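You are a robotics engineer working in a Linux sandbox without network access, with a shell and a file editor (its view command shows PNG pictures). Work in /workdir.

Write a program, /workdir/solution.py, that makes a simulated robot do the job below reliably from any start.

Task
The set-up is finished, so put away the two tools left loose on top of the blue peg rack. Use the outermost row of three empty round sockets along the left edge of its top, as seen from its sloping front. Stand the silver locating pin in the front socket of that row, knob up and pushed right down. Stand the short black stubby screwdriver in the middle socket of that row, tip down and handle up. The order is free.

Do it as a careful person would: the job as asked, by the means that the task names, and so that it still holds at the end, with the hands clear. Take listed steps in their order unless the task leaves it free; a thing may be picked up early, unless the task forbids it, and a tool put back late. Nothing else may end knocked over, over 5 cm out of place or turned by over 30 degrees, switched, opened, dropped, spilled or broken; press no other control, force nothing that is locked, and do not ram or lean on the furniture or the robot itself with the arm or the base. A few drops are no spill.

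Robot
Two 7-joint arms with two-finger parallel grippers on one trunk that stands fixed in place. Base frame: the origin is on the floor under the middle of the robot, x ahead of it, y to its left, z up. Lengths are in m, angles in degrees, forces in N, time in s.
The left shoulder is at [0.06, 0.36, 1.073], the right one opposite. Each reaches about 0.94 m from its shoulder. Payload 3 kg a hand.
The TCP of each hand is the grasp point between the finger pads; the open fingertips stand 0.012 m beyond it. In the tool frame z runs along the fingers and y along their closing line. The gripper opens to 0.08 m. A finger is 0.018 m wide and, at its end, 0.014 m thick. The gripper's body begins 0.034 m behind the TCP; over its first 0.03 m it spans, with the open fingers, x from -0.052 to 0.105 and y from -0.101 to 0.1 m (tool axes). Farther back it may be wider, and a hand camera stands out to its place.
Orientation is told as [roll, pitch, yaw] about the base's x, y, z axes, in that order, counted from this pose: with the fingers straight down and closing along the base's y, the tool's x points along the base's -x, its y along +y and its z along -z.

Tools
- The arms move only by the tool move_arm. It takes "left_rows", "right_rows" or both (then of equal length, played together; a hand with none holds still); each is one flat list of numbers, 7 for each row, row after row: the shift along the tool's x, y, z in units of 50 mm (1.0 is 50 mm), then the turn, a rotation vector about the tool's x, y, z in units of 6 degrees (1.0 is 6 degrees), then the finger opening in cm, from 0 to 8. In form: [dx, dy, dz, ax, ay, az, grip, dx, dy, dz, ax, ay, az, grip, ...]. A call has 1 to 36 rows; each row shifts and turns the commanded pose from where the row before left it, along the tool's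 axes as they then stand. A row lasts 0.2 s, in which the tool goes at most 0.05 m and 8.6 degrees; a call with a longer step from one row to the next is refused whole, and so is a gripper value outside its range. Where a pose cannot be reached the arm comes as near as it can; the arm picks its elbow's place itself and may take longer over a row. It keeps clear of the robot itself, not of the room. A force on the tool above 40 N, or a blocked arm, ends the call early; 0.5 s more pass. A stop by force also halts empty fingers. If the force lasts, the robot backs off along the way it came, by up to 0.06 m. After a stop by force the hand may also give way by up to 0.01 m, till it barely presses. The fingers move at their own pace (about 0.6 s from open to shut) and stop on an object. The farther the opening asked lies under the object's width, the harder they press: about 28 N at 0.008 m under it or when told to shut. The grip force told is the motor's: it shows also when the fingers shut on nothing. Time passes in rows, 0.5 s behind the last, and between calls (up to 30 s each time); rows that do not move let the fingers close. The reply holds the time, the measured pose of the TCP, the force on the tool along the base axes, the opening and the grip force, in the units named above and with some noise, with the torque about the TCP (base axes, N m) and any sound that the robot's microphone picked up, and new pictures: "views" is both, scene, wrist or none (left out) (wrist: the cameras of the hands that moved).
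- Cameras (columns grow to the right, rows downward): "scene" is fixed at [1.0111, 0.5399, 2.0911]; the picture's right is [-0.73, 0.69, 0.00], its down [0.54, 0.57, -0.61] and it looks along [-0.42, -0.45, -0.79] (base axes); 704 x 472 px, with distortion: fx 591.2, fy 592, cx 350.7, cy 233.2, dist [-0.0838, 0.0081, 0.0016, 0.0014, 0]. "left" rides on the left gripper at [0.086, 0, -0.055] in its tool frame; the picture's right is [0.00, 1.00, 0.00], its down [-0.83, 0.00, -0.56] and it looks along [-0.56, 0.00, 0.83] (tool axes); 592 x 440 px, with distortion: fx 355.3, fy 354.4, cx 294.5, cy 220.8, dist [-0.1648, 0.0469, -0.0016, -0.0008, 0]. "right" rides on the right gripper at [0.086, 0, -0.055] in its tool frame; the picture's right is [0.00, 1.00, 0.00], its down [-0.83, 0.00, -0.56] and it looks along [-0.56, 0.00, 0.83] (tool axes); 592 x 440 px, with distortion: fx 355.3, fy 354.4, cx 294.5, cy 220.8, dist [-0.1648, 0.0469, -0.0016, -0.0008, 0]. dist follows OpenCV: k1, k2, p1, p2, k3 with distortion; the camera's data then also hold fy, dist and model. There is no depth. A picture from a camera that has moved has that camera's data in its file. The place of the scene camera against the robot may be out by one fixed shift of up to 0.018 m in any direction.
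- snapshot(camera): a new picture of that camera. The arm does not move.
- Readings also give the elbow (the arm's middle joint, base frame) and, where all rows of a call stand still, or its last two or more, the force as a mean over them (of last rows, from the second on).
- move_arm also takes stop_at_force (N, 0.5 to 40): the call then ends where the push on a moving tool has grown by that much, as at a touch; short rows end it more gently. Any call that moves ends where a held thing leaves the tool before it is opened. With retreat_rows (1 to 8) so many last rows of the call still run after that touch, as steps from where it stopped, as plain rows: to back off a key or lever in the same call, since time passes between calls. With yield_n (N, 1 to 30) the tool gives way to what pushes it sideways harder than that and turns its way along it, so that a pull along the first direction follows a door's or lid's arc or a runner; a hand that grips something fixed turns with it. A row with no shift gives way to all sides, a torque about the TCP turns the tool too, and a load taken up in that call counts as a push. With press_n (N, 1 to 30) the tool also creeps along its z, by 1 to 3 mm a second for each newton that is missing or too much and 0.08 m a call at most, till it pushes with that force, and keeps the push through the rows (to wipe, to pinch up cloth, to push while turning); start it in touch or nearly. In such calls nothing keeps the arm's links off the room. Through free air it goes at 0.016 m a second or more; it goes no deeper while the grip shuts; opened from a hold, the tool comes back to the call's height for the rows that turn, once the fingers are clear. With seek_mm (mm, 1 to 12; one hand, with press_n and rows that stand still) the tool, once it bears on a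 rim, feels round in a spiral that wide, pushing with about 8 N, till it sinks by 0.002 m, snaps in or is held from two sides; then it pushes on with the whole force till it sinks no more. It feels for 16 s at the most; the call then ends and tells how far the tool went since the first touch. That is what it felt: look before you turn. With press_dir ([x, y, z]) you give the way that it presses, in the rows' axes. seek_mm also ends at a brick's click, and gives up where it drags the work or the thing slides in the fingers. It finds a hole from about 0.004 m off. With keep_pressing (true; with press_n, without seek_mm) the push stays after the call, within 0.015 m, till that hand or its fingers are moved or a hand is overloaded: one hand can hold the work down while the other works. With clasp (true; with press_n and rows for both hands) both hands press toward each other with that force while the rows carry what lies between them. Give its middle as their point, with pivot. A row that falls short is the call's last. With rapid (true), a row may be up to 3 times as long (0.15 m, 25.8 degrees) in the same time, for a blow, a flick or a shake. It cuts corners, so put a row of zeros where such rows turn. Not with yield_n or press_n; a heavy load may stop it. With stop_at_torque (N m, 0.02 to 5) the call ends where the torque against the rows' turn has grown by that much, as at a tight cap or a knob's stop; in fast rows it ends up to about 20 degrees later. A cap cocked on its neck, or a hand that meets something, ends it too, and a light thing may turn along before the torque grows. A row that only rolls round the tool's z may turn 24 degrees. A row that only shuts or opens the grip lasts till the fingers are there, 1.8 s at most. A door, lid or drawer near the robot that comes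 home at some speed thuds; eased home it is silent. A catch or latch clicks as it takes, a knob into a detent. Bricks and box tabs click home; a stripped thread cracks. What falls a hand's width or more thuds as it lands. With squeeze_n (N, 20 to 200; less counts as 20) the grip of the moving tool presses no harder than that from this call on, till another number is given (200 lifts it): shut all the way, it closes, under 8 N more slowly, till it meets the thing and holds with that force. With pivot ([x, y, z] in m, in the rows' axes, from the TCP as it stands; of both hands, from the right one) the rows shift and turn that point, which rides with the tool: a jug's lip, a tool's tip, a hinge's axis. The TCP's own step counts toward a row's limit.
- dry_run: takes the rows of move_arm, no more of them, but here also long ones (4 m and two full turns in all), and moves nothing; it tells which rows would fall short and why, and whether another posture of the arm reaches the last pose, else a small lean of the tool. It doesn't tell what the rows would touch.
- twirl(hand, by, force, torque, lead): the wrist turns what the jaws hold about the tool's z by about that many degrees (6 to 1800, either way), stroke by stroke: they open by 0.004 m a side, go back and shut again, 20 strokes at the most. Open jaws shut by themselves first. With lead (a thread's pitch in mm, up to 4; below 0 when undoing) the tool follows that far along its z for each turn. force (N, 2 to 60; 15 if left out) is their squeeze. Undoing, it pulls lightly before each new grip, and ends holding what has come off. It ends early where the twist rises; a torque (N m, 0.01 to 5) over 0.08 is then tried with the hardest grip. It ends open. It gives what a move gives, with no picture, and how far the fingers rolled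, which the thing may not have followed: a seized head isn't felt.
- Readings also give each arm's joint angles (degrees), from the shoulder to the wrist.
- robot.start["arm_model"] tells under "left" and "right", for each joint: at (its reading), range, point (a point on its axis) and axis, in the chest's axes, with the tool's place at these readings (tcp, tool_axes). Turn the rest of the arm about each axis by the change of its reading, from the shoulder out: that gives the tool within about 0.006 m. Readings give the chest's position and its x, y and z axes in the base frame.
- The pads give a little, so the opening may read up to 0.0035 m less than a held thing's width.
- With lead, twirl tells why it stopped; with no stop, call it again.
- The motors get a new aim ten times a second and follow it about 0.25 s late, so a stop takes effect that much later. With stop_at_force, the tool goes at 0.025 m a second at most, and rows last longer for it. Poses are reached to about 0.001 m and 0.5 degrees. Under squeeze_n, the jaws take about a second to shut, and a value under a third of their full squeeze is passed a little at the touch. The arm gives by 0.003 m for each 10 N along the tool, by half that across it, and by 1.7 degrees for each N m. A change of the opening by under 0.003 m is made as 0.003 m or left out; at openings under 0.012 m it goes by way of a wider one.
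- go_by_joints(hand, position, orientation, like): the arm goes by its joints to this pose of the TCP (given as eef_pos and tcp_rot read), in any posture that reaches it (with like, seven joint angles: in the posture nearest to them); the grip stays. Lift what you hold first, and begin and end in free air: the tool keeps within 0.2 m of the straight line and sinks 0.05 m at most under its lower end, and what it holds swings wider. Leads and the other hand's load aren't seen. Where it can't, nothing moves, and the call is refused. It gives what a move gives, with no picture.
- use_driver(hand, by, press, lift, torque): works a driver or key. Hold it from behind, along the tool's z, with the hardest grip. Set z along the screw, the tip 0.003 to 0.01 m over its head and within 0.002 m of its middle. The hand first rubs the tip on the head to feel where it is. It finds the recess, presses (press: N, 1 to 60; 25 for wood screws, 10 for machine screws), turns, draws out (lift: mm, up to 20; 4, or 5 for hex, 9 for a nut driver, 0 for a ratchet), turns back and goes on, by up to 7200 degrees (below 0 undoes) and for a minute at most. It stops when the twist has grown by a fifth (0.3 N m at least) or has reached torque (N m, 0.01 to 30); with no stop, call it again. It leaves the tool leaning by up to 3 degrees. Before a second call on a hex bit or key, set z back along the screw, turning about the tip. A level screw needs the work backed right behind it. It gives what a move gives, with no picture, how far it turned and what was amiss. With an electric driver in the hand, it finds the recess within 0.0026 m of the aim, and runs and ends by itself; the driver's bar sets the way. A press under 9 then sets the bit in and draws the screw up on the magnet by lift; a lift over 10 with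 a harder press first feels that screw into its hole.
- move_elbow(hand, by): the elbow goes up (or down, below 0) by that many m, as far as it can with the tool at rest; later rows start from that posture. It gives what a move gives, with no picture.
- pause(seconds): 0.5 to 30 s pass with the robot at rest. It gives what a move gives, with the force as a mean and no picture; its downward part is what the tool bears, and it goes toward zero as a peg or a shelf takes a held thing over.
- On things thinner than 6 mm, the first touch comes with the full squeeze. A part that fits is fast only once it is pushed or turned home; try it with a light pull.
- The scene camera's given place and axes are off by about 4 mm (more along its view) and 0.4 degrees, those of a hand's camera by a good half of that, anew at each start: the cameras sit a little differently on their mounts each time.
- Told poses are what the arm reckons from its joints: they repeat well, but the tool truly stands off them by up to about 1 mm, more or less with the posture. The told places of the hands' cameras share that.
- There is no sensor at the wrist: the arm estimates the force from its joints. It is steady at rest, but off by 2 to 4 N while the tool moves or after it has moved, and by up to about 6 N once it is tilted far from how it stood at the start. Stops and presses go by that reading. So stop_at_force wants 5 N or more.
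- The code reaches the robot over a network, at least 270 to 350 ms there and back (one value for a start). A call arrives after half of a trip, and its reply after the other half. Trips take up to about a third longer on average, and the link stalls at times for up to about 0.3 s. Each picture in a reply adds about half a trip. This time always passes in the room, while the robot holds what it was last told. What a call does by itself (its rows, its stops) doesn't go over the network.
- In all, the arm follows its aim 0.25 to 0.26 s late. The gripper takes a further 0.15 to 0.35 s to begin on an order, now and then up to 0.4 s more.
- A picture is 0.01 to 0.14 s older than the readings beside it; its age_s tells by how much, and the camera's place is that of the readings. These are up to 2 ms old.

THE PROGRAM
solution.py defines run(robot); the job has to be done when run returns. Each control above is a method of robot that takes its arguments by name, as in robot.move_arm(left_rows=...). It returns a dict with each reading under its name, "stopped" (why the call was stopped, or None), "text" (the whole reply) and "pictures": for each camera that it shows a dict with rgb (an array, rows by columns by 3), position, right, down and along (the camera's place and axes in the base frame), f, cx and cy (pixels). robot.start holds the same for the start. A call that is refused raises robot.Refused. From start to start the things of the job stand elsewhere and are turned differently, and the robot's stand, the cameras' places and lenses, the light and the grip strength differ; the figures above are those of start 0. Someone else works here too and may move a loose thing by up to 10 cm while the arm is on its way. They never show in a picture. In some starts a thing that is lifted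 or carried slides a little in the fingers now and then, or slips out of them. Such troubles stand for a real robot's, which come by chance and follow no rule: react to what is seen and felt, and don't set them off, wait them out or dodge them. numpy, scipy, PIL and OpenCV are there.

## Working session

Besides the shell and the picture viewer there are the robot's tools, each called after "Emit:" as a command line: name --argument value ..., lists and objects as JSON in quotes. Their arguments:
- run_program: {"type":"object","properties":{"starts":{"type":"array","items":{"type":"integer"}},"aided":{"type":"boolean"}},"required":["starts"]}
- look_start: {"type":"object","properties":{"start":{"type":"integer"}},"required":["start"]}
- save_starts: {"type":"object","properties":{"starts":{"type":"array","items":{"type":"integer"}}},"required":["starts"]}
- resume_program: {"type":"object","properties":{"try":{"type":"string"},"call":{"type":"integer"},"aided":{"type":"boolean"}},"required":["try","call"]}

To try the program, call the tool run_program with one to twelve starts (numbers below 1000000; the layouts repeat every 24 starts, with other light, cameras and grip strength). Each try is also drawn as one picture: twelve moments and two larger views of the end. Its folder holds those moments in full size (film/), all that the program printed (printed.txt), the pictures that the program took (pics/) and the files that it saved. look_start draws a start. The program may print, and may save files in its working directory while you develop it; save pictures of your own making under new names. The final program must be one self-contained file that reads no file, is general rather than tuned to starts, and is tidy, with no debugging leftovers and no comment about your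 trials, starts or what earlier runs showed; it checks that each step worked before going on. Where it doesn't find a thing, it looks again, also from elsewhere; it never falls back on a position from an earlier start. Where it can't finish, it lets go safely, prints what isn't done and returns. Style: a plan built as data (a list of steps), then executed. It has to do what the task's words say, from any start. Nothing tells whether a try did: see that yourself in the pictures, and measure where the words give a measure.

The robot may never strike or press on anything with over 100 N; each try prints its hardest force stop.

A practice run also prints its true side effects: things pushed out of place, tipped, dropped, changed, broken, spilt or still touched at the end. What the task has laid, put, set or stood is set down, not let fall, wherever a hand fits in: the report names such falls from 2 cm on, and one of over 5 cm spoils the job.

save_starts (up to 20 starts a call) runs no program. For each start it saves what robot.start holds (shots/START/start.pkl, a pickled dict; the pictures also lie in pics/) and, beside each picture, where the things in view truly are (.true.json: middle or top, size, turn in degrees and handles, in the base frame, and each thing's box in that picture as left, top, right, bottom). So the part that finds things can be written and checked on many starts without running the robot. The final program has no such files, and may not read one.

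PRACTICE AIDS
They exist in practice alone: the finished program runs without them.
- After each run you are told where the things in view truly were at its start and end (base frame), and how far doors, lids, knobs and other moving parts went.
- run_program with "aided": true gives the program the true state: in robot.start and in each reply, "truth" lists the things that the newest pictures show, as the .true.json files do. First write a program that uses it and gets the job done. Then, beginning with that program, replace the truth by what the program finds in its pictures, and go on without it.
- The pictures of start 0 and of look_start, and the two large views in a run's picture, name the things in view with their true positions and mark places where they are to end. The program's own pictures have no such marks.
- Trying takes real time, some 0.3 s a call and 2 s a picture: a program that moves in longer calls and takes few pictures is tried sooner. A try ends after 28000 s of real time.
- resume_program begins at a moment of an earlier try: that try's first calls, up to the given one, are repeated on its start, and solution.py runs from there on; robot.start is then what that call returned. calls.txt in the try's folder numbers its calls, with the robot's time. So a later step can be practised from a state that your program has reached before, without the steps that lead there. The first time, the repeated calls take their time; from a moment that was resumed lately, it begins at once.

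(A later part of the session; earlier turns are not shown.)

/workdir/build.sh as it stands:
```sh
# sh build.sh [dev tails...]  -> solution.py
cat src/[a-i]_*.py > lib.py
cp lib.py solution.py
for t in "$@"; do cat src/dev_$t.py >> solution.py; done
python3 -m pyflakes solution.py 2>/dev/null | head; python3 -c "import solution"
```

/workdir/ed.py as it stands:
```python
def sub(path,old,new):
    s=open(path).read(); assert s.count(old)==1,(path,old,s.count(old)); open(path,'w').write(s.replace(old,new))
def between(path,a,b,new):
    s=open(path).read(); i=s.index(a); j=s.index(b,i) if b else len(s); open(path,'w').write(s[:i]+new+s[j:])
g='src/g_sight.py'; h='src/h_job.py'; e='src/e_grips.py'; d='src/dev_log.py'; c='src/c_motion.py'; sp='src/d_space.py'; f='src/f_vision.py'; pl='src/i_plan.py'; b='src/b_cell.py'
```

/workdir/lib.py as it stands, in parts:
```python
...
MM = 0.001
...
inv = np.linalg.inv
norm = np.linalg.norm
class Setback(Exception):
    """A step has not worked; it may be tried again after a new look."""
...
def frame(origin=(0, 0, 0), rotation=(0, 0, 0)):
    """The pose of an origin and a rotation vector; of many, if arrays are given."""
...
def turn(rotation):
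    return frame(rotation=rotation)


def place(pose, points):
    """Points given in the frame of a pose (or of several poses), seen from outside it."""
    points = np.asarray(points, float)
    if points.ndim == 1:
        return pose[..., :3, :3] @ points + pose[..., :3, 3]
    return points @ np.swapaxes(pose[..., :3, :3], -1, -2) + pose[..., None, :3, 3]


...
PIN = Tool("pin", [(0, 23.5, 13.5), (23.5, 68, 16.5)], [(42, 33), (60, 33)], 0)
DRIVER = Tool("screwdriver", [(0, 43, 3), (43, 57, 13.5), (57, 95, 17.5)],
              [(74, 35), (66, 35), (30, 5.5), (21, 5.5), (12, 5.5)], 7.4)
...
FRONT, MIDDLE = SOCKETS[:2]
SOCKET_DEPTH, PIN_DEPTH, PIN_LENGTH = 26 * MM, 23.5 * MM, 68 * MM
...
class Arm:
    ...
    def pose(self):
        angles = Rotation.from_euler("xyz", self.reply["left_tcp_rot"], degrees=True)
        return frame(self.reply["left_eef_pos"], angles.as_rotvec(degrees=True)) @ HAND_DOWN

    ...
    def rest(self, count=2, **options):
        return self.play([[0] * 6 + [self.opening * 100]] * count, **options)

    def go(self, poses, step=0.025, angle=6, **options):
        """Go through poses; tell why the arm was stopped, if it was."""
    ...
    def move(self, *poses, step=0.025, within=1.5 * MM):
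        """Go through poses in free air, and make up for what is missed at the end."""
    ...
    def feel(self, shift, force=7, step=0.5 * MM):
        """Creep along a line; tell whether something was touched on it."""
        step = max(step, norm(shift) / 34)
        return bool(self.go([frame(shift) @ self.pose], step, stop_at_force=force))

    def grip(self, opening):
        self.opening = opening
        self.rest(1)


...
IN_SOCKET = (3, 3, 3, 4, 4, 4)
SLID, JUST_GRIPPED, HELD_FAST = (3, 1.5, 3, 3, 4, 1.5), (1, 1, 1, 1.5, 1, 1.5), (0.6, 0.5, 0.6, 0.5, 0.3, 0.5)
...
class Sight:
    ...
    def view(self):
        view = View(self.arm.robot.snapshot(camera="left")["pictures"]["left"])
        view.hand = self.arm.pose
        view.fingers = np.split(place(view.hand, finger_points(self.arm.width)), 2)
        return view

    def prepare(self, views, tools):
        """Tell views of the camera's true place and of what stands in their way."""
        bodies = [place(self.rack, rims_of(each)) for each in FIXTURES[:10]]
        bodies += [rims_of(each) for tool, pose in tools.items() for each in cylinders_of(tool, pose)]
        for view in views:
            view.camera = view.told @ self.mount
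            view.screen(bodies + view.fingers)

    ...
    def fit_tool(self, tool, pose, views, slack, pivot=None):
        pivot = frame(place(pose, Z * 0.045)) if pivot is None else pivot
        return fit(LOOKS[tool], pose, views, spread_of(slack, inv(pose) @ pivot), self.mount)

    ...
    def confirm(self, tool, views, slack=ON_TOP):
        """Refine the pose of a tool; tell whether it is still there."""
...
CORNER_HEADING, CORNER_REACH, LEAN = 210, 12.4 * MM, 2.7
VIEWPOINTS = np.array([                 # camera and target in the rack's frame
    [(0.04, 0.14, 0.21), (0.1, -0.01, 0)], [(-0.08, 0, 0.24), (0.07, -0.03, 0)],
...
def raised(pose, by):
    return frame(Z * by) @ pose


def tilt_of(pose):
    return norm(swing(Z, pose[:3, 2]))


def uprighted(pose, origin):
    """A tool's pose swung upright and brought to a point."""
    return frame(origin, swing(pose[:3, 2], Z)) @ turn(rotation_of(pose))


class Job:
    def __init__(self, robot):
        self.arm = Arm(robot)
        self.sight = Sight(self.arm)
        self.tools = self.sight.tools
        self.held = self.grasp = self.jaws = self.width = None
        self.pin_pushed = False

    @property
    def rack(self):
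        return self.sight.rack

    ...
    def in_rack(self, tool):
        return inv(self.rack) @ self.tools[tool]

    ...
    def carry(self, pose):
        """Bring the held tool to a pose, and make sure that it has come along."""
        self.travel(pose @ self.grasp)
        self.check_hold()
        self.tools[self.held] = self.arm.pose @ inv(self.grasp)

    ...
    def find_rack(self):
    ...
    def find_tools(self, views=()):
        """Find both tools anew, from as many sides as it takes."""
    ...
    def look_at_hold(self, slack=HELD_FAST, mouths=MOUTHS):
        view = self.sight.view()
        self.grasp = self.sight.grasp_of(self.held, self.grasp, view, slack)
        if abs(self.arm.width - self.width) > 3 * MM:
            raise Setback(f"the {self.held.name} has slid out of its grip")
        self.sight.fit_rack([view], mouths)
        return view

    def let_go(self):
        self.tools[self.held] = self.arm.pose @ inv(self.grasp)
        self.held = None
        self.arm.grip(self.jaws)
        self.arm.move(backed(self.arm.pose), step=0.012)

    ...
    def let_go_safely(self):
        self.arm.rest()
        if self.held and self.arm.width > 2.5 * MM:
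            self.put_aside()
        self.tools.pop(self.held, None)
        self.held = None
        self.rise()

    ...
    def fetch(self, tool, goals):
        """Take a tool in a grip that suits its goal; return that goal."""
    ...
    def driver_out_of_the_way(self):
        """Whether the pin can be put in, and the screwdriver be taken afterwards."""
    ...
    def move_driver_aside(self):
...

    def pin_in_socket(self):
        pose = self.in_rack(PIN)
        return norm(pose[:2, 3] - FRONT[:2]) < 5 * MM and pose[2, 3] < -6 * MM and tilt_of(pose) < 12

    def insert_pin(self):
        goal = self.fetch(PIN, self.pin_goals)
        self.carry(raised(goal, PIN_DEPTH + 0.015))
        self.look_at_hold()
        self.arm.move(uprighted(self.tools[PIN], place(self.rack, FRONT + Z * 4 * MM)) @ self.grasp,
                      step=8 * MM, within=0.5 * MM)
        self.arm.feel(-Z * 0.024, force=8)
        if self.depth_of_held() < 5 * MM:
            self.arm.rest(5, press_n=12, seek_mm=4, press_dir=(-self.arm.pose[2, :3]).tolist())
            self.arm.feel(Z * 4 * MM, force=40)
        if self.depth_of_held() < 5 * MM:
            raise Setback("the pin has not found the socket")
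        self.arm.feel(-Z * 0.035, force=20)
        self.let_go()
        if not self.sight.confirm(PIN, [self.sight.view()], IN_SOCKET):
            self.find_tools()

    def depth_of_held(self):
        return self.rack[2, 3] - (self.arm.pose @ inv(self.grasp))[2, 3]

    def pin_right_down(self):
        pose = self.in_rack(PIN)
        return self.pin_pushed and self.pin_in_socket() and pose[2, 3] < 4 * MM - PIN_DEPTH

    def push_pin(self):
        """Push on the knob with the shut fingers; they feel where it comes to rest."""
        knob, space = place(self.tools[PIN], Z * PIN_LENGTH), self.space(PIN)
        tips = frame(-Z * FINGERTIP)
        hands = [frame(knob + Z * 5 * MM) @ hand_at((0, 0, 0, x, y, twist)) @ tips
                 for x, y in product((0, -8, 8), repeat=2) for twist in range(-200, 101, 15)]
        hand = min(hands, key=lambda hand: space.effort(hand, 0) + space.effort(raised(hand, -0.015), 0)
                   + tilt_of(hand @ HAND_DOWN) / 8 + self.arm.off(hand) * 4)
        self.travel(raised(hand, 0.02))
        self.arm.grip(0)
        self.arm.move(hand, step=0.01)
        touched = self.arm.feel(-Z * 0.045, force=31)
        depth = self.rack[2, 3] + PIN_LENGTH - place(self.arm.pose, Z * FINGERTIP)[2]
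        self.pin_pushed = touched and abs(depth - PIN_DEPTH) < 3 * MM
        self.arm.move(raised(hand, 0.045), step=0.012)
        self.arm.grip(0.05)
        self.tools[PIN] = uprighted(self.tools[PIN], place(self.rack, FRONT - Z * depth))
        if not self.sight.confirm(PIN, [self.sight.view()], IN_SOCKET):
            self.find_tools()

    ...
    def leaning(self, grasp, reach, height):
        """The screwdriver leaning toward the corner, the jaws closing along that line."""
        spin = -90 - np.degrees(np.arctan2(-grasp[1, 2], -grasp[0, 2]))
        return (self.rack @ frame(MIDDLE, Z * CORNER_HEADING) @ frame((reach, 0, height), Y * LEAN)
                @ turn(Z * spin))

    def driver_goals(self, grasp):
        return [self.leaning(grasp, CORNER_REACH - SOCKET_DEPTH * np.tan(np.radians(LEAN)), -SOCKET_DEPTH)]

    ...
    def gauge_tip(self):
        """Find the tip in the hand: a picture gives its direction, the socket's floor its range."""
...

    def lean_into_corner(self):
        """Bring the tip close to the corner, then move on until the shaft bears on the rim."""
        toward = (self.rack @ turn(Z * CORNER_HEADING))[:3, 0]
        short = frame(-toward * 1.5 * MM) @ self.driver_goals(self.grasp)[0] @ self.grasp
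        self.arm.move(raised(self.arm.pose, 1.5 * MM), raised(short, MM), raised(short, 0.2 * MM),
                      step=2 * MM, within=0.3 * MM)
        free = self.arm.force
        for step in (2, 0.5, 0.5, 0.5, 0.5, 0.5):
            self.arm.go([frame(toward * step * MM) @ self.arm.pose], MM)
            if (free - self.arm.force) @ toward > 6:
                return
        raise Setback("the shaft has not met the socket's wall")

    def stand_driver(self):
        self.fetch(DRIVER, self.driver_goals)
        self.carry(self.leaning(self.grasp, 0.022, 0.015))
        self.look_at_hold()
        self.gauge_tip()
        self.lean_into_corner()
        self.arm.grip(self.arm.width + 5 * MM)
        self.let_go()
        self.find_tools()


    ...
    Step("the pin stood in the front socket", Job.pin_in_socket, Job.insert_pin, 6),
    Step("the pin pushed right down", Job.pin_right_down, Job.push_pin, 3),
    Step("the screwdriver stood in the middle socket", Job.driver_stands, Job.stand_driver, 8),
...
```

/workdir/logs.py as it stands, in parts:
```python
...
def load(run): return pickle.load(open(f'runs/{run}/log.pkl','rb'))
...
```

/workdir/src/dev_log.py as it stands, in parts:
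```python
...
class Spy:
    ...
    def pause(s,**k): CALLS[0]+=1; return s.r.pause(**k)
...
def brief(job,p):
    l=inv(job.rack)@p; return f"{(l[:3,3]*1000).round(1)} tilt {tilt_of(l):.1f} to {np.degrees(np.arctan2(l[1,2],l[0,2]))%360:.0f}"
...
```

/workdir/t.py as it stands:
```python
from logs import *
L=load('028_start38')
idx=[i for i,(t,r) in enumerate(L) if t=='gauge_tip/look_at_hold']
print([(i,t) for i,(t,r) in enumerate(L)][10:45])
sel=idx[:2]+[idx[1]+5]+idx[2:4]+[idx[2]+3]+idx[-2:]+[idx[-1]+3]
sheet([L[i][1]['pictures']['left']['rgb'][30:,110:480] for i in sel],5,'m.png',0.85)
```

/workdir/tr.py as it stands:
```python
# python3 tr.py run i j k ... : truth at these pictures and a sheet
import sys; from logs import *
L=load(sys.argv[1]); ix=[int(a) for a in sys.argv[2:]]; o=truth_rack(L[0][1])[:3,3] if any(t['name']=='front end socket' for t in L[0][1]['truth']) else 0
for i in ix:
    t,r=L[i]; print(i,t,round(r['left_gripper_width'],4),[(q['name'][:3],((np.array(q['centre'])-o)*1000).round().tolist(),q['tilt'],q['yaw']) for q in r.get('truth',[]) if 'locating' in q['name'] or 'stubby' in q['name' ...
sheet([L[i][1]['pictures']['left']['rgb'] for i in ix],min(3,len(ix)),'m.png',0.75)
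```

```bash
cd /workdir; ls runs/031_start4; sed -n 1,50p runs/031_start4/calls.txt | cut -c1-260
```

```text
calls.txt
film
film.png
log.pkl
pics
printed.txt
solution.py
trace.txt
1 0.6 s dry_run
2 4.8 s move_arm
3 5.1 s snapshot
4 5.8 s dry_run
5 9.2 s move_arm
6 9.5 s snapshot
7 16.7 s dry_run
8 17.0 s dry_run
9 20.2 s move_arm
10 20.5 s snapshot
11 21.9 s move_arm
12 24.7 s move_arm
13 25.9 s move_arm
14 27.8 s move_arm
15 29.2 s move_arm
16 29.5 s snapshot
17 31.5 s dry_run
18 33.4 s move_arm
19 33.7 s snapshot
20 36.9 s move_arm
21 38.1 s move_arm
22 39.3 s move_arm
23 40.5 s move_arm
24 43.8 s move_arm
25 61.0 s move_arm
26 63.9 s move_arm
27 68.9 s move_arm
28 70.1 s move_arm
29 72.1 s move_arm
30 72.4 s snapshot
31 73.2 s dry_run
32 74.8 s move_arm
33 76.7 s move_arm
34 78.1 s move_arm
35 82.0 s move_arm
36 83.8 s move_arm
37 85.4 s move_arm
38 85.7 s snapshot
39 86.5 s dry_run
40 88.5 s move_arm
41 90.2 s move_arm
42 91.8 s move_arm
43 96.0 s move_arm
44 98.0 s move_arm
45 99.4 s move_arm
46 99.7 s snapshot
47 100.6 s dry_run
48 103.2 s move_arm
49 104.8 s move_arm
50 106.4 s move_arm
```

```bash
cd /workdir; python3 tr.py 031 3 4 5 6 7 8 9; python3 - <<'E'
from logs import *
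L=load('031')
print([ (t['name'],t.get('centre') or t.get('top')) for t in L[0][1]['truth']])
for i in (5,6,7,8,9): print(L[i][1]['left_eef_pos'],L[i][1]['left_tcp_rot'])
E
```

```text
Traceback (most recent call last):
  File "/workdir/tr.py", line 3, in <module>
    L=load(sys.argv[1]); ix=[int(a) for a in sys.argv[2:]]; o=truth_rack(L[0][1])[:3,3] if any(t['name']=='front end socket' for t in L[0][1]['truth']) else 0
  File "/workdir/logs.py", line 2, in load
    def load(run): return pickle.load(open(f'runs/{run}/log.pkl','rb'))
                                      ~~~~^^^^^^^^^^^^^^^^^^^^^^^^^^^^
FileNotFoundError: [Errno 2] No such file or directory: 'runs/031/log.pkl'
Traceback (most recent call last):
  File "<stdin>", line 2, in <module>
  File "/workdir/logs.py", line 2, in load
    def load(run): return pickle.load(open(f'runs/{run}/log.pkl','rb'))
                                      ~~~~^^^^^^^^^^^^^^^^^^^^^^^^^^^^
FileNotFoundError: [Errno 2] No such file or directory: 'runs/031/log.pkl'
```

View /workdir/m.png

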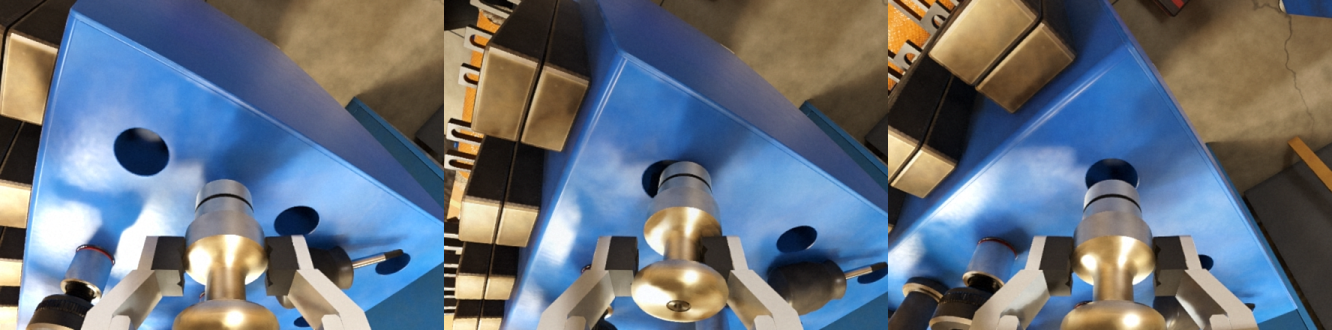

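```bash
cd /workdir; sed -i "s#def load(run): return pickle.load(open(f'runs/{run}/log.pkl','rb'))#import glob\ndef load(run): return pickle.load(open(glob.glob(f'runs/{run}*/log.pkl')[0],'rb'))#" logs.py; python3 tr.py 031 4 5 6 7 8 9; python3 - <<'E'
from logs import *
L=load('031')
print([ (t['name'],t.get('centre') or t.get('top')) for t in L[0][1]['truth']])
for i in (5,6,7,8,9): print(L[i][1]['left_eef_pos'],L[i][1]['left_tcp_rot'])
E
```

```text
4 insert_pin/look_at_hold 0.032 [('alu', [45.0, 5.0, 49.0], 0, 153.0), ('stu', [143.0, -10.0, 16.0], 0, 38.0)]
5 insert_pin/look_at_hold 0.0319 [('alu', [0.0, -1.0, 48.0], 0, 157.0), ('stu', [143.0, -10.0, 16.0], 0, 38.0)]
6 insert_pin 0.0538 [('alu', [3.0, -4.0, 25.0], 9, 162.0), ('stu', [143.0, -10.0, 16.0], 0, 38.0)]
7 push_pin 0.0502 [('alu', [3.0, -3.0, 24.0], 9, 162.0), ('stu', [143.0, -10.0, 16.0], 0, 38.0)]
8 push_pin 0.0502 [('alu', [2.0, -3.0, 23.0], 7, 162.0), ('stu', [143.0, -10.0, 16.0], 0, 38.0)]
9 push_pin 0.0504 [('alu', [1.0, -1.0, 14.0], 4, 162.0), ('stu', [143.0, -10.0, 16.0], 0, 38.0)]
[('aluminium locating pin', [0.646, 0.205, 1.084]), ('front end socket', [0.601, 0.2, 1.024]), ('stubby screwdriver', [0.744, 0.19, 1.066]), ('centre end socket', [0.701, 0.2, 1.024]), ('black tube clamp screw', [0.474, -0.095, 1.334]), ('black tube clamp screw', [0.459, -0.016, 1.33]), ('black tube clamp screw', [0.467, -0.205, 1.331]), ('black tube clamp head', [0.478, -0.098, 1.197]), ('black tube clamp head', [0.467, -0.023, 1.194]), ('black tube clamp screw', [0.468, -0.291, 1.329]), ('black tube clamp head', [0.472, -0.204, 1.196]), ('black tube clamp pad', [0.48, -0.099, 1.158]), ('black tube clamp pad', [0.47, -0.025, 1.154]), ('black tube clamp pad', [0.474, -0.204, 1.155]), ('black tube clamp arm', [0.607, -0.1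, 1.201]), ('black tube clamp arm', [0.594, -0.001, 1.201])]
[0.601, 0.2002, 1.1051] [0.0, 0.3, -52.3]
[0.6023, 0.1989, 1.129] [0.5, -0.1, -52.2]
[0.602, 0.1989, 1.1686] [0.0, -0.1, -50.0]
[0.605, 0.1953, 1.1698] [-0.1, 0.0, -65.0]
[0.605, 0.1961, 1.169] [-0.2, 0.0, -94.8]
```

View /workdir/m.png

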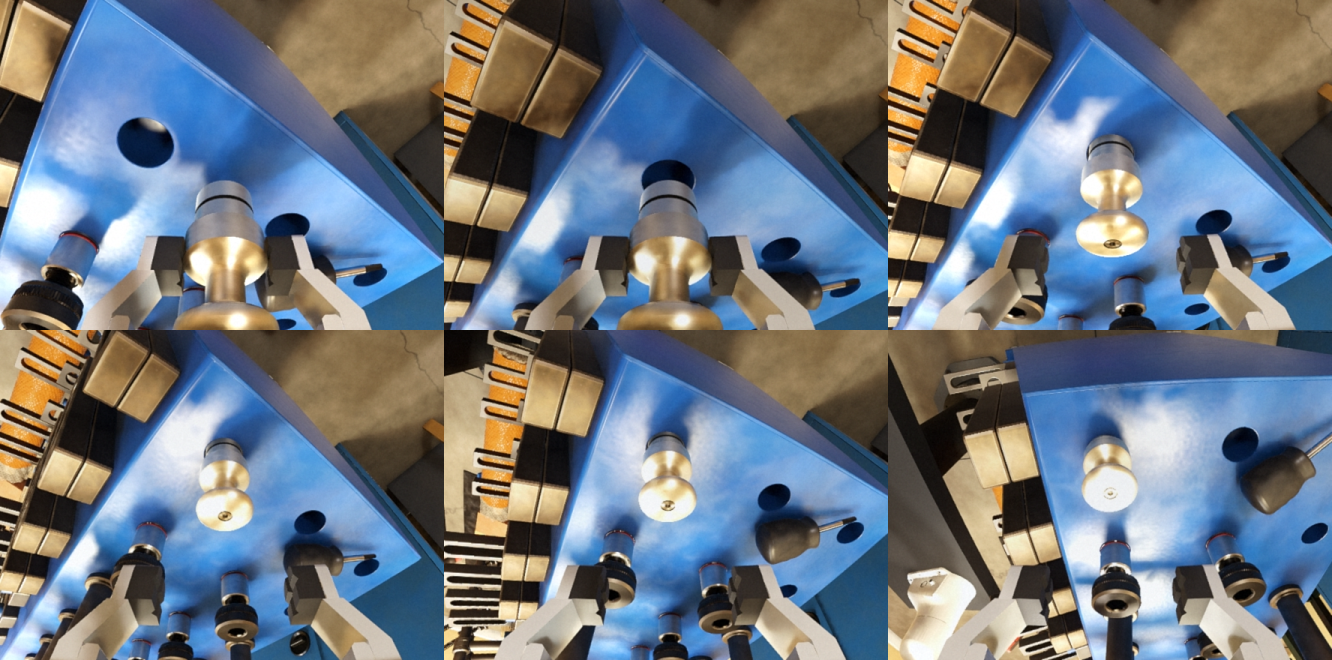

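```bash
cd /workdir; for r in runs/02[5-9]* runs/030*; do echo $r; cat $r/trace.txt 2>/dev/null | grep -E "depth_of_held|insert_pin|push_pin|Setback" | head -8; grep -E "depth_of_held|insert_pin|push_pin" $r/printed.txt | head -6; done; cat src/dev_exp.py
```

```text
runs/025_start14
runs/026_start10
runs/026_start19
runs/026_start26
runs/026_start28
runs/026_start3
runs/026_start33
runs/026_start38
runs/026_start5
runs/027_start38
[23 p6] insert_pin scr [163.3 -33.7   6.5] tilt 82.8 to 267 | pin [ -0.7   1.  -23.6] tilt 1.0 to 320
[30 p7] push_pin scr [163.3 -33.7   6.5] tilt 82.8 to 267 | pin [ -0.2   0.5 -22.9] tilt 0.2 to 126
runs/028_start38
runs/029_start4
[19 p5] depth_of_held -2.8
[21 p5] depth_of_held -2.5
Setback on the way to the pin stood in the front socket: the pin has not found the socket
[45 p10] depth_of_held 3.2
[47 p10] depth_of_held 9.1
[51 p11] insert_pin [ -0.9   1.2 -23.8] tilt 3.1 to 306 0.28
[58 p12] push_pin True felt 23.6 [ -0.8  -0.1 -23.6] tilt 1.1 to 335 0.28
[84 p18] depth_of_held 26.2
runs/030_start4
    raise Setback(f"the hand cannot bring the {tool.name} to its socket")
<run_path>.Setback: the hand cannot bring the screwdriver to its socket


# ---- dev margins
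P=dict(e=0,d=0,lean=LEAN)
def goals(job,grasp):
    g=job.leaning(grasp,CORNER_REACH+P['d']*MM-SOCKET_DEPTH*np.tan(np.radians(LEAN)),-SOCKET_DEPTH)
    return [frame(place(turn(Z*CORNER_HEADING),Y*P['e']*MM))@g]
Job.driver_goals=goals
def corner(job,p):
    l=inv(job.rack@frame(MIDDLE,Z*CORNER_HEADING))@p
    return f"T{(l[:3,3]*1000).round(1)} rim{(place(l,Z*.026)[:2]*1000).round(1)} lean{(l[:2,2]*57.3).round(1)}"
def measure(job,robot,pose):
    v=job.sight.view(); job.sight.prepare([v],{})
    v.nearest[:]=np.minimum(v.nearest,np.inf)
    t=[t for t in robot.shot['truth'] if 'stubby' in t['name']]
    up=bool(t) and t[0]['centre'][2]>1.0705 and norm(np.array(t[0]['centre'][:2])-place(job.rack,MIDDLE)[:2])<0.021
    if not up: return False,f"FELL {t and ((np.array(t[0]['centre'])-place(job.rack,MIDDLE))*1000).round()}"
    pivot=frame(place(pose,Z*.026))@turn(Z*CORNER_HEADING)
    for _ in range(2): f=job.sight.fit_tool(DRIVER,pose,[v],(.7,.4,.3,3,3,3),pivot); pose=f.pose
    l=inv(job.rack@frame(MIDDLE,Z*CORNER_HEADING))@pose
    return True,f"{(place(l,Z*.026)[:2]*1000).round(1)}{(l[:2,2]*57.3).round(1)}"
def trial(job,robot,wait):
    job.look_at_hold(); job.gauge_tip(); job.lean_into_corner()
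    pose=job.arm.pose@inv(job.grasp); out=[corner(job,pose),'F',np.round(job.arm.reply['left_ft_force'],1),'held',measure(job,robot,pose)[1]]
    job.arm.grip(job.arm.width+5*MM); up,s=measure(job,robot,pose); out+=['ajar',s]
    job.arm.grip(0.056)
    for w in wait:
        if up: robot.pause(seconds=w); up,s=measure(job,robot,pose); out+=[w,s]
    print('TRIAL',P,*out)
    return up
def main(robot):
    global LEAN,print
    job=Job(robot); say=print; print=lambda *a: say(*a) if not str(a[0]).startswith('[') else None
    job.find_rack()
    if not job.driver_out_of_the_way(): job.move_driver_aside()
    job.insert_pin(); up=False
    for e,d,lean,wait in TRIALS:
        P.update(e=e,d=d,lean=lean); LEAN=lean
        try:
            if up:
                job.arm.move(job.leaning(job.grasp,CORNER_REACH-2.5*MM,-SOCKET_DEPTH)@job.grasp); job.arm.grip(0)
                job.arm.move(job.leaning(job.grasp,5*MM,4*MM-SOCKET_DEPTH)@job.grasp,job.leaning(job.grasp,5*MM,.015)@job.grasp,job.leaning(job.grasp,.022,.015)@job.grasp,step=.01)
            else:
                job.fetch(DRIVER,job.driver_goals); job.look_at_hold(); job.carry(job.leaning(job.grasp,0.022,0.015))
            up=False; up=trial(job,robot,wait)
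            if not up: job.let_go(); job.find_tools(); say('   lies',brief(job,job.tools[DRIVER]))
        except Setback as s:
            say('SETBACK',s); up=False; job.let_go_safely(); job.find_tools()
W=(4,)
TRIALS=[(0,0,3.2,(2,30,30,30)),(.6,0,3.2,W),(-.6,0,3.2,W),(0,-.5,3.2,W),(0,.5,3.2,W),(0,0,2.4,W),(0,0,4,W),(0,0,4.8,(2,20)),(1.2,0,3.2,W),(-1.2,0,3.2,W),(0,-1,3.2,W),(0,1,3.2,W)]
```

```bash
cd /workdir; cat > src/dev_pin.py <<'E'


# ---- dev pin capture map
def tr(job,robot):
    job.look_at_hold()
    t=[t for t in robot.shot['truth'] if 'locating' in t['name']][0]
    return ((np.array(t['centre'])-place(job.rack,FRONT))*1000).round(1),t['tilt']
def main(robot):
    job=Job(robot); job.find_rack()
    if not job.driver_out_of_the_way(): job.move_driver_aside()
    goal=job.fetch(PIN,job.pin_goals); job.carry(raised(goal,PIN_DEPTH+0.015)); job.look_at_hold()
    hx,hy=job.arm.pose[:3,0],job.arm.pose[:3,1]
    for a,b in [(0,0),(.6,0),(-.6,0),(0,.6),(0,-.6),(1.2,0),(-1.2,0),(0,1.2),(0,-1.2),(2,0),(-2,0),(0,2),(0,-2),(0,0)]:
        off=(hx*a+hy*b)*MM
        job.arm.move(uprighted(job.tools[PIN],place(job.rack,FRONT+Z*3*MM)+off)@job.grasp,step=8*MM,within=0.3*MM)
        def at():
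            p=job.arm.pose@inv(job.grasp); d=p[:3,3]-place(job.rack,FRONT); return (np.array([d@hx,d@hy,d[2]])*1000).round(1)
        p0=at(); f0=job.arm.force; t0=np.array(job.arm.reply['left_wrist_torque'])
        hit=job.arm.feel(-Z*0.009,force=6,step=0.3*MM); job.arm.rest(3)
        B=np.array([hx,hy,Z]); 
        print('T',(a,b),p0,at(),hit,'F',(B@(job.arm.force-f0)).round(1),'M',(B@(np.array(job.arm.reply['left_wrist_torque'])-t0)).round(2))
        job.arm.move(raised(job.arm.pose,0.015-at()[2]*MM),step=5*MM)
        print('[',tr(job,robot))
E
sh build.sh log pin
```

```text
(no output)
```

Emit:
run_program --starts '[38]' --aided true

```text
start 38: the program ran to its end; ended at 272 s after 128 calls; force stops 0; side effects: pin is still touched; picture: runs/032_start38/film.png
truly, at the start (base frame, m): aluminium locating pin middle [0.704, 0.181, 1.084], turned -168.0 degrees; front end socket top [0.601, 0.15, 1.024], turned -90.0 degrees; stubby screwdriver middle [0.761, 0.069, 1.066], turned 87.0 degrees; centre end socket top [0.701, 0.15, 1.024], turned -90.0 degrees; black tube clamp screw middle [0.459, -0.066, 1.33], turned to 0.0 degrees (shut -540.0, open 4680.0); black tube clamp screw middle [0.474, -0.145, 1.334], turned to 0.0 degrees (shut -360.0, open 4860.0); black tube clamp screw middle [0.467, -0.255, 1.331], turned to 0.0 degrees (shut -630.0, open 4590.0); black tube clamp head middle [0.467, -0.073, 1.194], turned to -0.0 degrees (shut -166.0, open 174.0); black tube clamp head middle [0.478, -0.148, 1.197], turned to -0.0 degrees (shut -169.0, open 171.0); black tube clamp pad middle [0.47, -0.075, 1.154], slid to 0.0 (shut -0.007, open 0.053); black tube clamp pad middle [0.48, -0.149, 1.158], slid to 0.0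 (shut -0.005, open 0.054); black tube clamp head middle [0.472, -0.254, 1.196], turned to 0.0 degrees (shut -170.0, open 170.0); black tube clamp screw middle [0.468, -0.341, 1.329], turned to 0.0 degrees (shut -810.0, open 4410.0); black tube clamp arm middle [0.594, -0.051, 1.201], slid to 0.0 (shut -0.083, open 0.087); black tube clamp arm middle [0.607, -0.15, 1.201], slid to 0.0 (shut -0.073, open 0.097); black tube clamp pad middle [0.474, -0.254, 1.155], slid to 0.0 (shut -0.008, open 0.052)
truly, at the end (base frame, m): aluminium locating pin middle [0.602, 0.15, 1.098], turned -168.0 degrees; front end socket top [0.601, 0.15, 1.024], turned -90.0 degrees; stubby screwdriver middle [0.761, 0.069, 1.066], turned 87.0 degrees; centre end socket top [0.701, 0.15, 1.024], turned -90.0 degrees; black tube clamp screw middle [0.459, -0.066, 1.33], turned to 0.0 degrees (shut -540.0, open 4680.0); black tube clamp screw middle [0.474, -0.145, 1.334], turned to 0.0 degrees (shut -360.0, open 4860.0); locking bolt head middle [0.601, 0.05, 1.097], turned to -0.0 degrees (shut 0.0, open 360.0); locking bolt middle [0.601, 0.05, 1.051], turned -60.0 degrees; locking bolt head middle [0.701, 0.05, 1.097], turned to -0.0 degrees (shut 0.0, open 360.0); locking bolt middle [0.701, 0.05, 1.051], turned -60.0 degrees; black tube clamp screw middle [0.467, -0.255, 1.331], turned to 0.0 degrees (shut -630.0, open 4590.0); black tube clamp head middle [0.467, -0.073, 1.194], turned to -0.0 degrees (shut -166.0, open 174.0); black tube clamp head middle [0.478, -0.148, 1.197], turned to -0.0 degrees (shut -169.0, open 171.0); slotted bar stop middle [0.496, 0.15, 0.932], turned -179.0 degrees; black tube clamp middle [0.596, -0.051, 1.124], turned -80.0 degrees; slotted bar stop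 middle [0.473, 0.15, 0.94], turned -180.0 degrees
truly, parts that move: black tube clamp screw turns from -540 (shut) to 4680 (open) degrees: 0 at the start, 0 to 0 on the way, 0 at the end; black tube clamp screw turns from -360 (shut) to 4860 (open) degrees: 0 at the start, 0 to 0 on the way, 0 at the end; black tube clamp screw turns from -630 (shut) to 4590 (open) degrees: 0 at the start, 0 to 0 on the way, 0 at the end; black tube clamp head turns from -166 (shut) to 174 (open) degrees: -0 at the start, -0 to -0 on the way, -0 at the end; black tube clamp head turns from -169 (shut) to 171 (open) degrees: -0 at the start, -0 to -0 on the way, -0 at the end; black tube clamp pad slides from -7 (shut) to 53 (open) mm: 0 at the start, 0 to 0 on the way, 0 at the end; black tube clamp pad slides from -5 (shut) to 54 (open) mm: 0 at the start, 0 to 0 on the way, 0 at the end; black tube clamp head turns from -170 (shut) to 170 (open) degrees: 0 at the start, 0 to 0 on the way, 0 at the end
T (0, 0) [-0.5  0.8  2.2] [-0.3  0.5 -0.3] True F [0.  0.4 0.8] M [-0.02  0.01  0.  ]
T (0.6, 0) [ 0.5 -0.1  3.1] [ 0.5 -0.1 -4.1] False F [ 0.7 -0.   5. ] M [-0.05 -0.13  0.09]
T (-0.6, 0) [-0.6 -0.1  3. ] [-0.7 -0.1 -4.7] False F [1.2 0.5 5.2] M [0.04 0.33 0.15]
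T (0, 0.6) [-0.1  0.8  2.7] [ 0.1  0.  -3.9] True F [-1.3  0.4  2.6] M [0.13 0.17 0.19]
T (0, -0.6) [-0.1  0.1  3.2] [ 0.1 -0.  -4.5] True F [0.4 0.3 2.1] M [ 0.07 -0.16  0.09]
T (1.2, 0) [ 1.5 -0.   2.7] [ 0.7 -0.3 -4.4] True F [-0.4  0.7  1.9] M [ 0.03 -0.01 -0.01]
T (-1.2, 0) [-1.3  0.3  2.7] [-1.3  0.2 -0.1] True F [-0.3  0.4  1.6] M [-0.05  0.16  0.06]
T (0, 1.2) [-0.2  1.1  3.1] [-0.2  1.2 -0.2] True F [-0.6  0.3  2.1] M [0.04 0.07 0.22]
T (0, -1.2) [-0.4 -1.5  2.7] [-0.4 -1.7  0.1] True F [-0.4  0.3  1.2] M [0.08 0.04 0.13]
T (2, 0) [2.1 0.3 3.2] [1.9 0.4 0.1] True F [0.3 0.1 2.1] M [0.05 0.15 0.14]
T (-2, 0) [-1.4 -0.1  3.3] [-1.2  0.1  0.4] True F [ 0.7 -0.   1.4] M [ 0.1  -0.05 -0.03]
T (0, 2) [-0.6  1.3  3. ] [-0.3  1.7  0.5] True F [0.1 0.  1. ] M [-0.16 -0.15  0.19]
T (0, -2) [-0.1 -1.8  3. ] [-0.3 -1.7  0.3] True F [0.9 0.3 1.1] M [ 0.21 -0.02  0.06]
T (0, 0) [-0.1  1.   2.6] [-0.2  0.4  0.5] True F [0.3 0.5 1. ] M [0.03 0.11 0.  ]
```

```bash
cd /workdir; grep -E "look_at_hold|^\[ " runs/032_start38/trace.txt | cut -c1-110 | head -34; cat > src/dev_pin.py <<'E'


# ---- dev pin capture map
def main(robot):
    job=Job(robot); job.find_rack()
    if not job.driver_out_of_the_way(): job.move_driver_aside()
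    goal=job.fetch(PIN,job.pin_goals); job.carry(raised(goal,PIN_DEPTH+0.015)); job.look_at_hold()
    hx,hy=job.arm.pose[:3,0],job.arm.pose[:3,1]
    def at():
        p=job.arm.pose@inv(job.grasp); d=p[:3,3]-place(job.rack,FRONT); return (np.array([d@hx,d@hy,d[2]])*1000).round(1)
    for gain in (1,0.6):
      for a,b in [(0,0),(.7,0),(-.7,0),(0,.7),(0,-.7),(0,0),(0,0)]:
        off=(hx*a+hy*b)*MM; aim=place(job.rack,FRONT+Z*2*MM)+off
        job.arm.go([uprighted(job.tools[PIN],aim)@job.grasp],step=8*MM)
        es=[]
        for _ in range(12):
            miss=aim-(job.arm.pose@inv(job.grasp))[:3,3]; es.append(round(norm(miss[:2])*1e4))
            if norm(miss[:2])<0.25*MM: break
            job.arm.go([frame(miss*gain*(1,1,0.5))@job.arm.pose])
        p0=at()
        hit=job.arm.feel(-Z*0.009,force=6,step=0.3*MM)
        print('T',gain,(a,b),es,p0,at(),hit)
        job.arm.move(raised(job.arm.pose,0.015-at()[2]*MM),step=5*MM)
    job.look_at_hold()
E
sh build.sh log pin
```

```text
[12 p4] look_at_hold [-0.9  0.4 41.5] pitch -0.3 roll 0.3 slid/kept 0.45/0.45
[14 p5] look_at_hold [-0.6  0.4 42. ] pitch -0.3 roll 0.3 slid/kept 0.43/0.43
[22 p6] look_at_hold [-0.7  0.3 42.2] pitch -0.4 roll 0.3 slid/kept 0.43/0.43
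[ (array([ 1.1, -0.7, 47.2]), 0)
[30 p7] look_at_hold [-1.   0.3 42. ] pitch -0.4 roll 0.3 slid/kept 0.42/0.43
[ (array([-0.1, -0.7, 48.2]), 0)
[35 p8] look_at_hold [-0.8  0.1 42.3] pitch -0.4 roll 0.3 slid/kept 0.43/0.43
[ (array([ 0.9, -0.6, 45.2]), 0)
[43 p9] look_at_hold [-0.7  0.3 42.5] pitch -0.4 roll 0.3 slid/kept 0.42/0.43
[ (array([ 0.9, -0.6, 47.3]), 0)
[51 p10] look_at_hold [-0.6  0.3 42.4] pitch -0.3 roll 0.2 slid/kept 0.42/0.42
[ (array([ 0. , -1.7, 47.3]), 0)
[59 p11] look_at_hold [-1.   0.4 42.3] pitch -0.4 roll 0.2 slid/kept 0.43/0.43
[ (array([ 0. , -0.6, 47.4]), 0)
[67 p12] look_at_hold [-0.8  0.5 42.3] pitch -0.3 roll 0.1 slid/kept 0.43/0.43
[ (array([ 0.9, -1.7, 47.5]), 0)
[75 p13] look_at_hold [-0.6  0.2 42.1] pitch -0.3 roll 0.1 slid/kept 0.44/0.44
[ (array([ 0.8,  0.4, 47.5]), 0)
[83 p14] look_at_hold [-0.4  0.3 42.1] pitch -0.2 roll 0.1 slid/kept 0.43/0.43
[ (array([-0. , -1.6, 47.6]), 0)
[91 p15] look_at_hold [-0.4  0.6 42. ] pitch -0.2 roll 0.1 slid/kept 0.43/0.43
[ (array([-1.3,  0.2, 47.6]), 0)
[99 p16] look_at_hold [-0.3  0.5 41.9] pitch -0.2 roll 0.1 slid/kept 0.42/0.43
[ (array([ 2. , -1.7, 46.7]), 0)
[107 p17] look_at_hold [-0.3  0.3 42. ] pitch -0.2 roll 0.1 slid/kept 0.44/0.44
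[ (array([ 1.8,  0.4, 46.7]), 0)
[115 p18] look_at_hold [-0.3  0.8 41.9] pitch -0.2 roll -0.0 slid/kept 0.44/0.43
[ (array([-0.3, -2.9, 46.7]), 0)
[123 p19] look_at_hold [-0.4  0.4 42. ] pitch -0.2 roll 0.0 slid/kept 0.43/0.43
[ (array([ 0.7, -0.7, 46.8]), 0)
```

Emit:
run_program --starts '[4]' --aided true

```text
start 4: the program ran to its end; ended at 262 s after 153 calls; force stops 0; side effects: pin is still touched; picture: runs/033_start4/film.png
truly, at the start (base frame, m): aluminium locating pin middle [0.646, 0.205, 1.084], turned 153.0 degrees; front end socket top [0.601, 0.2, 1.024], turned -90.0 degrees; stubby screwdriver middle [0.744, 0.19, 1.066], turned 38.0 degrees; centre end socket top [0.701, 0.2, 1.024], turned -90.0 degrees; black tube clamp screw middle [0.474, -0.095, 1.334], turned to 0.0 degrees (shut -360.0, open 4860.0); black tube clamp screw middle [0.459, -0.016, 1.33], turned to 0.0 degrees (shut -540.0, open 4680.0); black tube clamp screw middle [0.467, -0.205, 1.331], turned to 0.0 degrees (shut -630.0, open 4590.0); black tube clamp head middle [0.478, -0.098, 1.197], turned to -0.0 degrees (shut -169.0, open 171.0); black tube clamp head middle [0.467, -0.023, 1.194], turned to -0.0 degrees (shut -166.0, open 174.0); black tube clamp screw middle [0.468, -0.291, 1.329], turned to 0.0 degrees (shut -810.0, open 4410.0); black tube clamp head middle [0.472, -0.204, 1.196], turned to 0.0 degrees (shut -170.0, open 170.0); black tube clamp pad middle [0.48, -0.099, 1.158], slid to 0.0 (shut -0.005, open 0.054); black tube clamp pad middle [0.47, -0.025, 1.154], slid to 0.0 (shut -0.007, open 0.053); black tube clamp pad middle [0.474, -0.204, 1.155], slid to 0.0 (shut -0.008, open 0.052); black tube clamp arm middle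 [0.607, -0.1, 1.201], slid to 0.0 (shut -0.073, open 0.097); black tube clamp arm middle [0.594, -0.001, 1.201], slid to 0.0 (shut -0.083, open 0.087)
truly, at the end (base frame, m): aluminium locating pin middle [0.601, 0.2, 1.096], turned 147.0 degrees; front end socket top [0.601, 0.2, 1.024], turned -90.0 degrees; stubby screwdriver middle [0.744, 0.19, 1.066], turned 38.0 degrees; centre end socket top [0.701, 0.2, 1.024], turned -90.0 degrees; black tube clamp screw middle [0.474, -0.095, 1.334], turned to 0.0 degrees (shut -360.0, open 4860.0); locking bolt head middle [0.601, 0.1, 1.097], turned to -0.0 degrees (shut 0.0, open 360.0); locking bolt middle [0.601, 0.1, 1.051], turned -60.0 degrees; black tube clamp screw middle [0.459, -0.016, 1.33], turned to 0.0 degrees (shut -540.0, open 4680.0); locking bolt head middle [0.701, 0.1, 1.097], turned to -0.0 degrees (shut 0.0, open 360.0); black tube clamp screw middle [0.467, -0.205, 1.331], turned to 0.0 degrees (shut -630.0, open 4590.0); locking bolt middle [0.701, 0.1, 1.051], turned -60.0 degrees; slotted bar stop middle [0.496, 0.2, 0.932], turned -179.0 degrees; black tube clamp middle [0.596, -0.001, 1.124], turned -80.0 degrees; slotted bar stop middle [0.473, 0.2, 0.94], turned -180.0 degrees; black tube clamp head middle [0.478, -0.098, 1.197], turned to -0.0 degrees (shut -169.0, open 171.0); black tube clamp head middle [0.467, -0.023, 1.194], turned to -0.0 degrees (shut -166.0, open 174.0)
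truly, parts that move: black tube clamp screw turns from -360 (shut) to 4860 (open) degrees: 0 at the start, 0 to 0 on the way, 0 at the end; black tube clamp screw turns from -540 (shut) to 4680 (open) degrees: 0 at the start, 0 to 0 on the way, 0 at the end; black tube clamp screw turns from -630 (shut) to 4590 (open) degrees: 0 at the start, 0 to 0 on the way, 0 at the end; black tube clamp head turns from -169 (shut) to 171 (open) degrees: -0 at the start, -0 to -0 on the way, -0 at the end; black tube clamp head turns from -166 (shut) to 174 (open) degrees: -0 at the start, -0 to -0 on the way, -0 at the end; black tube clamp screw turns from -810 (shut) to 4410 (open) degrees: 0 at the start, 0 to 0 on the way, 0 at the end; black tube clamp head turns from -170 (shut) to 170 (open) degrees: 0 at the start, 0 to 0 on the way, 0 at the end; black tube clamp pad slides from -5 (shut) to 54 (open) mm: 0 at the start, 0 to 0 on the way, 0 at the end
T 1 (0, 0) [5, 6, 9, 6, 3, 3, 3, 7, 4, 4, 10, 4] [-0.1 -0.4  2.2] [-0.2 -0.2 -2.9] True
T 1 (0.7, 0) [2] [0.6 0.1 1.9] [ 0.1  0.2 -3.9] False
T 1 (-0.7, 0) [9, 10, 7, 0] [-0.6 -0.   1.6] [-0.6  0.1 -0.1] True
T 1 (0, 0.7) [6, 14, 6, 5, 6, 7, 8, 5, 9, 8, 6, 7] [-0.5  1.5  2.3] [-0.   1.3  0.1] True
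T 1 (0, -0.7) [6, 8, 6, 5, 9, 5, 7, 7, 8, 7, 6, 6] [ 0.7 -1.4  1.9] [ 0.7 -1.3  0.1] True
T 1 (0, 0) [4, 5, 5, 7, 5, 7, 5, 5, 7, 7, 7, 10] [-0.5 -0.4  2.1] [-0.5 -0.3 -0.1] True
T 1 (0, 0) [2] [0.1 0.2 1.5] [ 0.1  0.2 -2.4] True
T 0.6 (0, 0) [7, 7, 7, 6, 6, 6, 6, 6, 5, 4, 10, 5] [-0.1  0.8  1.9] [ 0.  -0.3 -2.7] True
T 0.6 (0.7, 0) [2] [0.6 0.1 1.6] [ 0.1  0.4 -3.5] True
T 0.6 (-0.7, 0) [9, 7, 7, 7, 7, 5, 5, 7, 6, 6, 7, 7] [-1.1 -0.2  1.4] [-1.1 -0.1 -0.2] True
T 0.6 (0, 0.7) [8, 5, 5, 8, 8, 4, 4, 4, 7, 6, 3, 9] [-0.2  0.4  1.6] [-0.2  0.4 -2.9] True
T 0.6 (0, -0.7) [8, 5, 5, 0] [ 0.1 -0.7  1.7] [-0.4  0.1 -2.7] True
T 0.6 (0, 0) [1] [0.1 0.1 2.1] [ 0.2  0.1 -1.8] True
T 0.6 (0, 0) [2] [-0.1 -0.2  2.6] [ 0.  -0.1  2.6] True
```

```bash
cd /workdir
python3 - <<'E'
from ed import *
between(h,"    def pin_in_socket(self):","    def depth_of_held(self):",'''    def pin_in_socket(self):
        pose = self.in_rack(PIN)
        return (norm(pose[:2, 3] - FRONT[:2]) < 5 * MM and pose[2, 3] < -6 * MM
                and tilt_of(pose) < 12 and self.vain_pushes < 2)

    def enter_socket(self):
        """Dip the pin here and there; dragged over the rim, it would tilt in the fingers."""
        for radius, heading in DIPS:
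            spot = place(self.rack @ frame(FRONT, Z * heading), X * radius * MM)
            above = uprighted(self.tools[PIN], spot + Z * 2 * MM) @ self.grasp
            self.arm.move(raised(above, 0.01), above, step=5 * MM)
            self.arm.feel(-Z * 9 * MM, step=0.3 * MM)
            if self.depth_of_held() > 2 * MM:
                return
        raise Setback("the pin has not found the socket")

    def insert_pin(self):
        goal = self.fetch(PIN, self.pin_goals)
        self.vain_pushes = 0
        self.carry(raised(goal, PIN_DEPTH + 0.015))
        self.look_at_hold()
        self.enter_socket()
        self.arm.feel(-Z * 0.03, force=20)
        self.let_go()
        if not self.sight.confirm(PIN, [self.sight.view()], IN_SOCKET):
            self.find_tools()

''')
sub(h,"        self.pin_pushed = False\n","        self.pin_pushed, self.vain_pushes = False, 0\n")
sub(h,"        self.arm.move(raised(hand, 0.045), step=0.012)\n","        self.vain_pushes += not self.pin_pushed\n        self.arm.move(raised(hand, 0.045), step=0.012)\n")
sub(h,"VIEWPOINTS = np","""DIPS = ([(0, 0)] * 2 + [(0.6, heading) for heading in range(0, 720, 120)]     # radius, heading
        + [(1.4, heading) for heading in range(0, 1080, 135)])
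VIEWPOINTS = np""")
between(h,"    def lean_into_corner(self):","    def stand_driver(self):",'''    def lean_into_corner(self):
        """Edge into the corner, the tip just off the floor, until the shaft bears on the rim."""
        toward = (self.rack @ turn(Z * CORNER_HEADING))[:3, 0]
        goal = raised(self.driver_goals(self.grasp)[0], 1.5 * MM)
        self.arm.move(raised(self.arm.pose, 2 * MM), frame(-toward * 1.5 * MM) @ goal @ self.grasp,
                      step=2 * MM)
        free = self.arm.force
        for _ in range(16):
            miss = (goal - self.arm.pose @ inv(self.grasp))[:3, 3]
            ahead = miss @ toward
            if ahead < 1.5 * MM and (free - self.arm.force) @ toward > 9:
                return self.arm.go([raised(self.arm.pose, miss[2] - 2 * MM)], MM)
            self.arm.go([frame(toward * 0.5 * MM + (miss - toward * ahead) / 2) @ self.arm.pose])
        raise Setback("the shaft has not met the socket's wall")

''')
sub(pl,"Job.push_pin, 3","Job.push_pin, 6")
E
cat > src/dev_exp.py <<'E'


# ---- dev margins
N=8
def measure(job,robot,pose):
    v=job.sight.view(); job.sight.prepare([v],{})
    t=[t for t in robot.shot['truth'] if 'stubby' in t['name']]
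    off=t and ((np.array(t[0]['centre'])-place(job.rack,MIDDLE))*1000).round()
    up=bool(t) and t[0]['centre'][2]>1.0705 and norm(off[:2])<21
    if not up: return False,f"FELL {off}"
    pivot=frame(place(pose,Z*.026))@turn(Z*CORNER_HEADING)
    for _ in range(2): f=job.sight.fit_tool(DRIVER,pose,[v],(.7,.4,.3,3,3,3),pivot); pose=f.pose
    l=inv(job.rack@frame(MIDDLE,Z*CORNER_HEADING))@pose
    return True,f"{(l[:2,2]*57.3).round(1)}"
def trial(job,robot):
    job.look_at_hold(); job.gauge_tip(); c=CALLS[0]; job.lean_into_corner()
    pose=job.arm.pose@inv(job.grasp); l=inv(job.rack@frame(MIDDLE,Z*CORNER_HEADING))@pose
    out=[CALLS[0]-c,(place(l,Z*.026)*1000).round(1),(l[:2,2]*57.3).round(1)]
    job.arm.grip(job.arm.width+5*MM); job.arm.grip(0.056); robot.pause(seconds=2); up,s=measure(job,robot,pose)
    print('T',*out,s)
    return up
def main(robot):
    job=Job(robot); job.find_rack()
    if not job.driver_out_of_the_way(): job.move_driver_aside()
    for _ in range(3):
        try: job.insert_pin(); break
        except Setback as s: print('SETBACK',s); job.let_go_safely(); job.find_tools()
    up=False
    for _ in range(N):
        try:
            if up:
                job.arm.move(job.leaning(job.grasp,CORNER_REACH-2.5*MM,-SOCKET_DEPTH)@job.grasp); job.arm.grip(0); job.width=job.arm.width
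                job.arm.move(job.leaning(job.grasp,5*MM,4*MM-SOCKET_DEPTH)@job.grasp,job.leaning(job.grasp,5*MM,.015)@job.grasp,job.leaning(job.grasp,.022,.015)@job.grasp,step=.01)
                job.look_at_hold(JUST_GRIPPED)
            else:
                job.fetch(DRIVER,job.driver_goals); job.carry(job.leaning(job.grasp,0.022,0.015))
            up=False; up=trial(job,robot)
            if not up: job.let_go(); job.find_tools(); print('   lies',brief(job,job.tools[DRIVER]))
        except Setback as s:
            print('SETBACK',s); up=False; job.let_go_safely(); job.find_tools()
E
sh build.sh log exp
```

```text
(no output)
```

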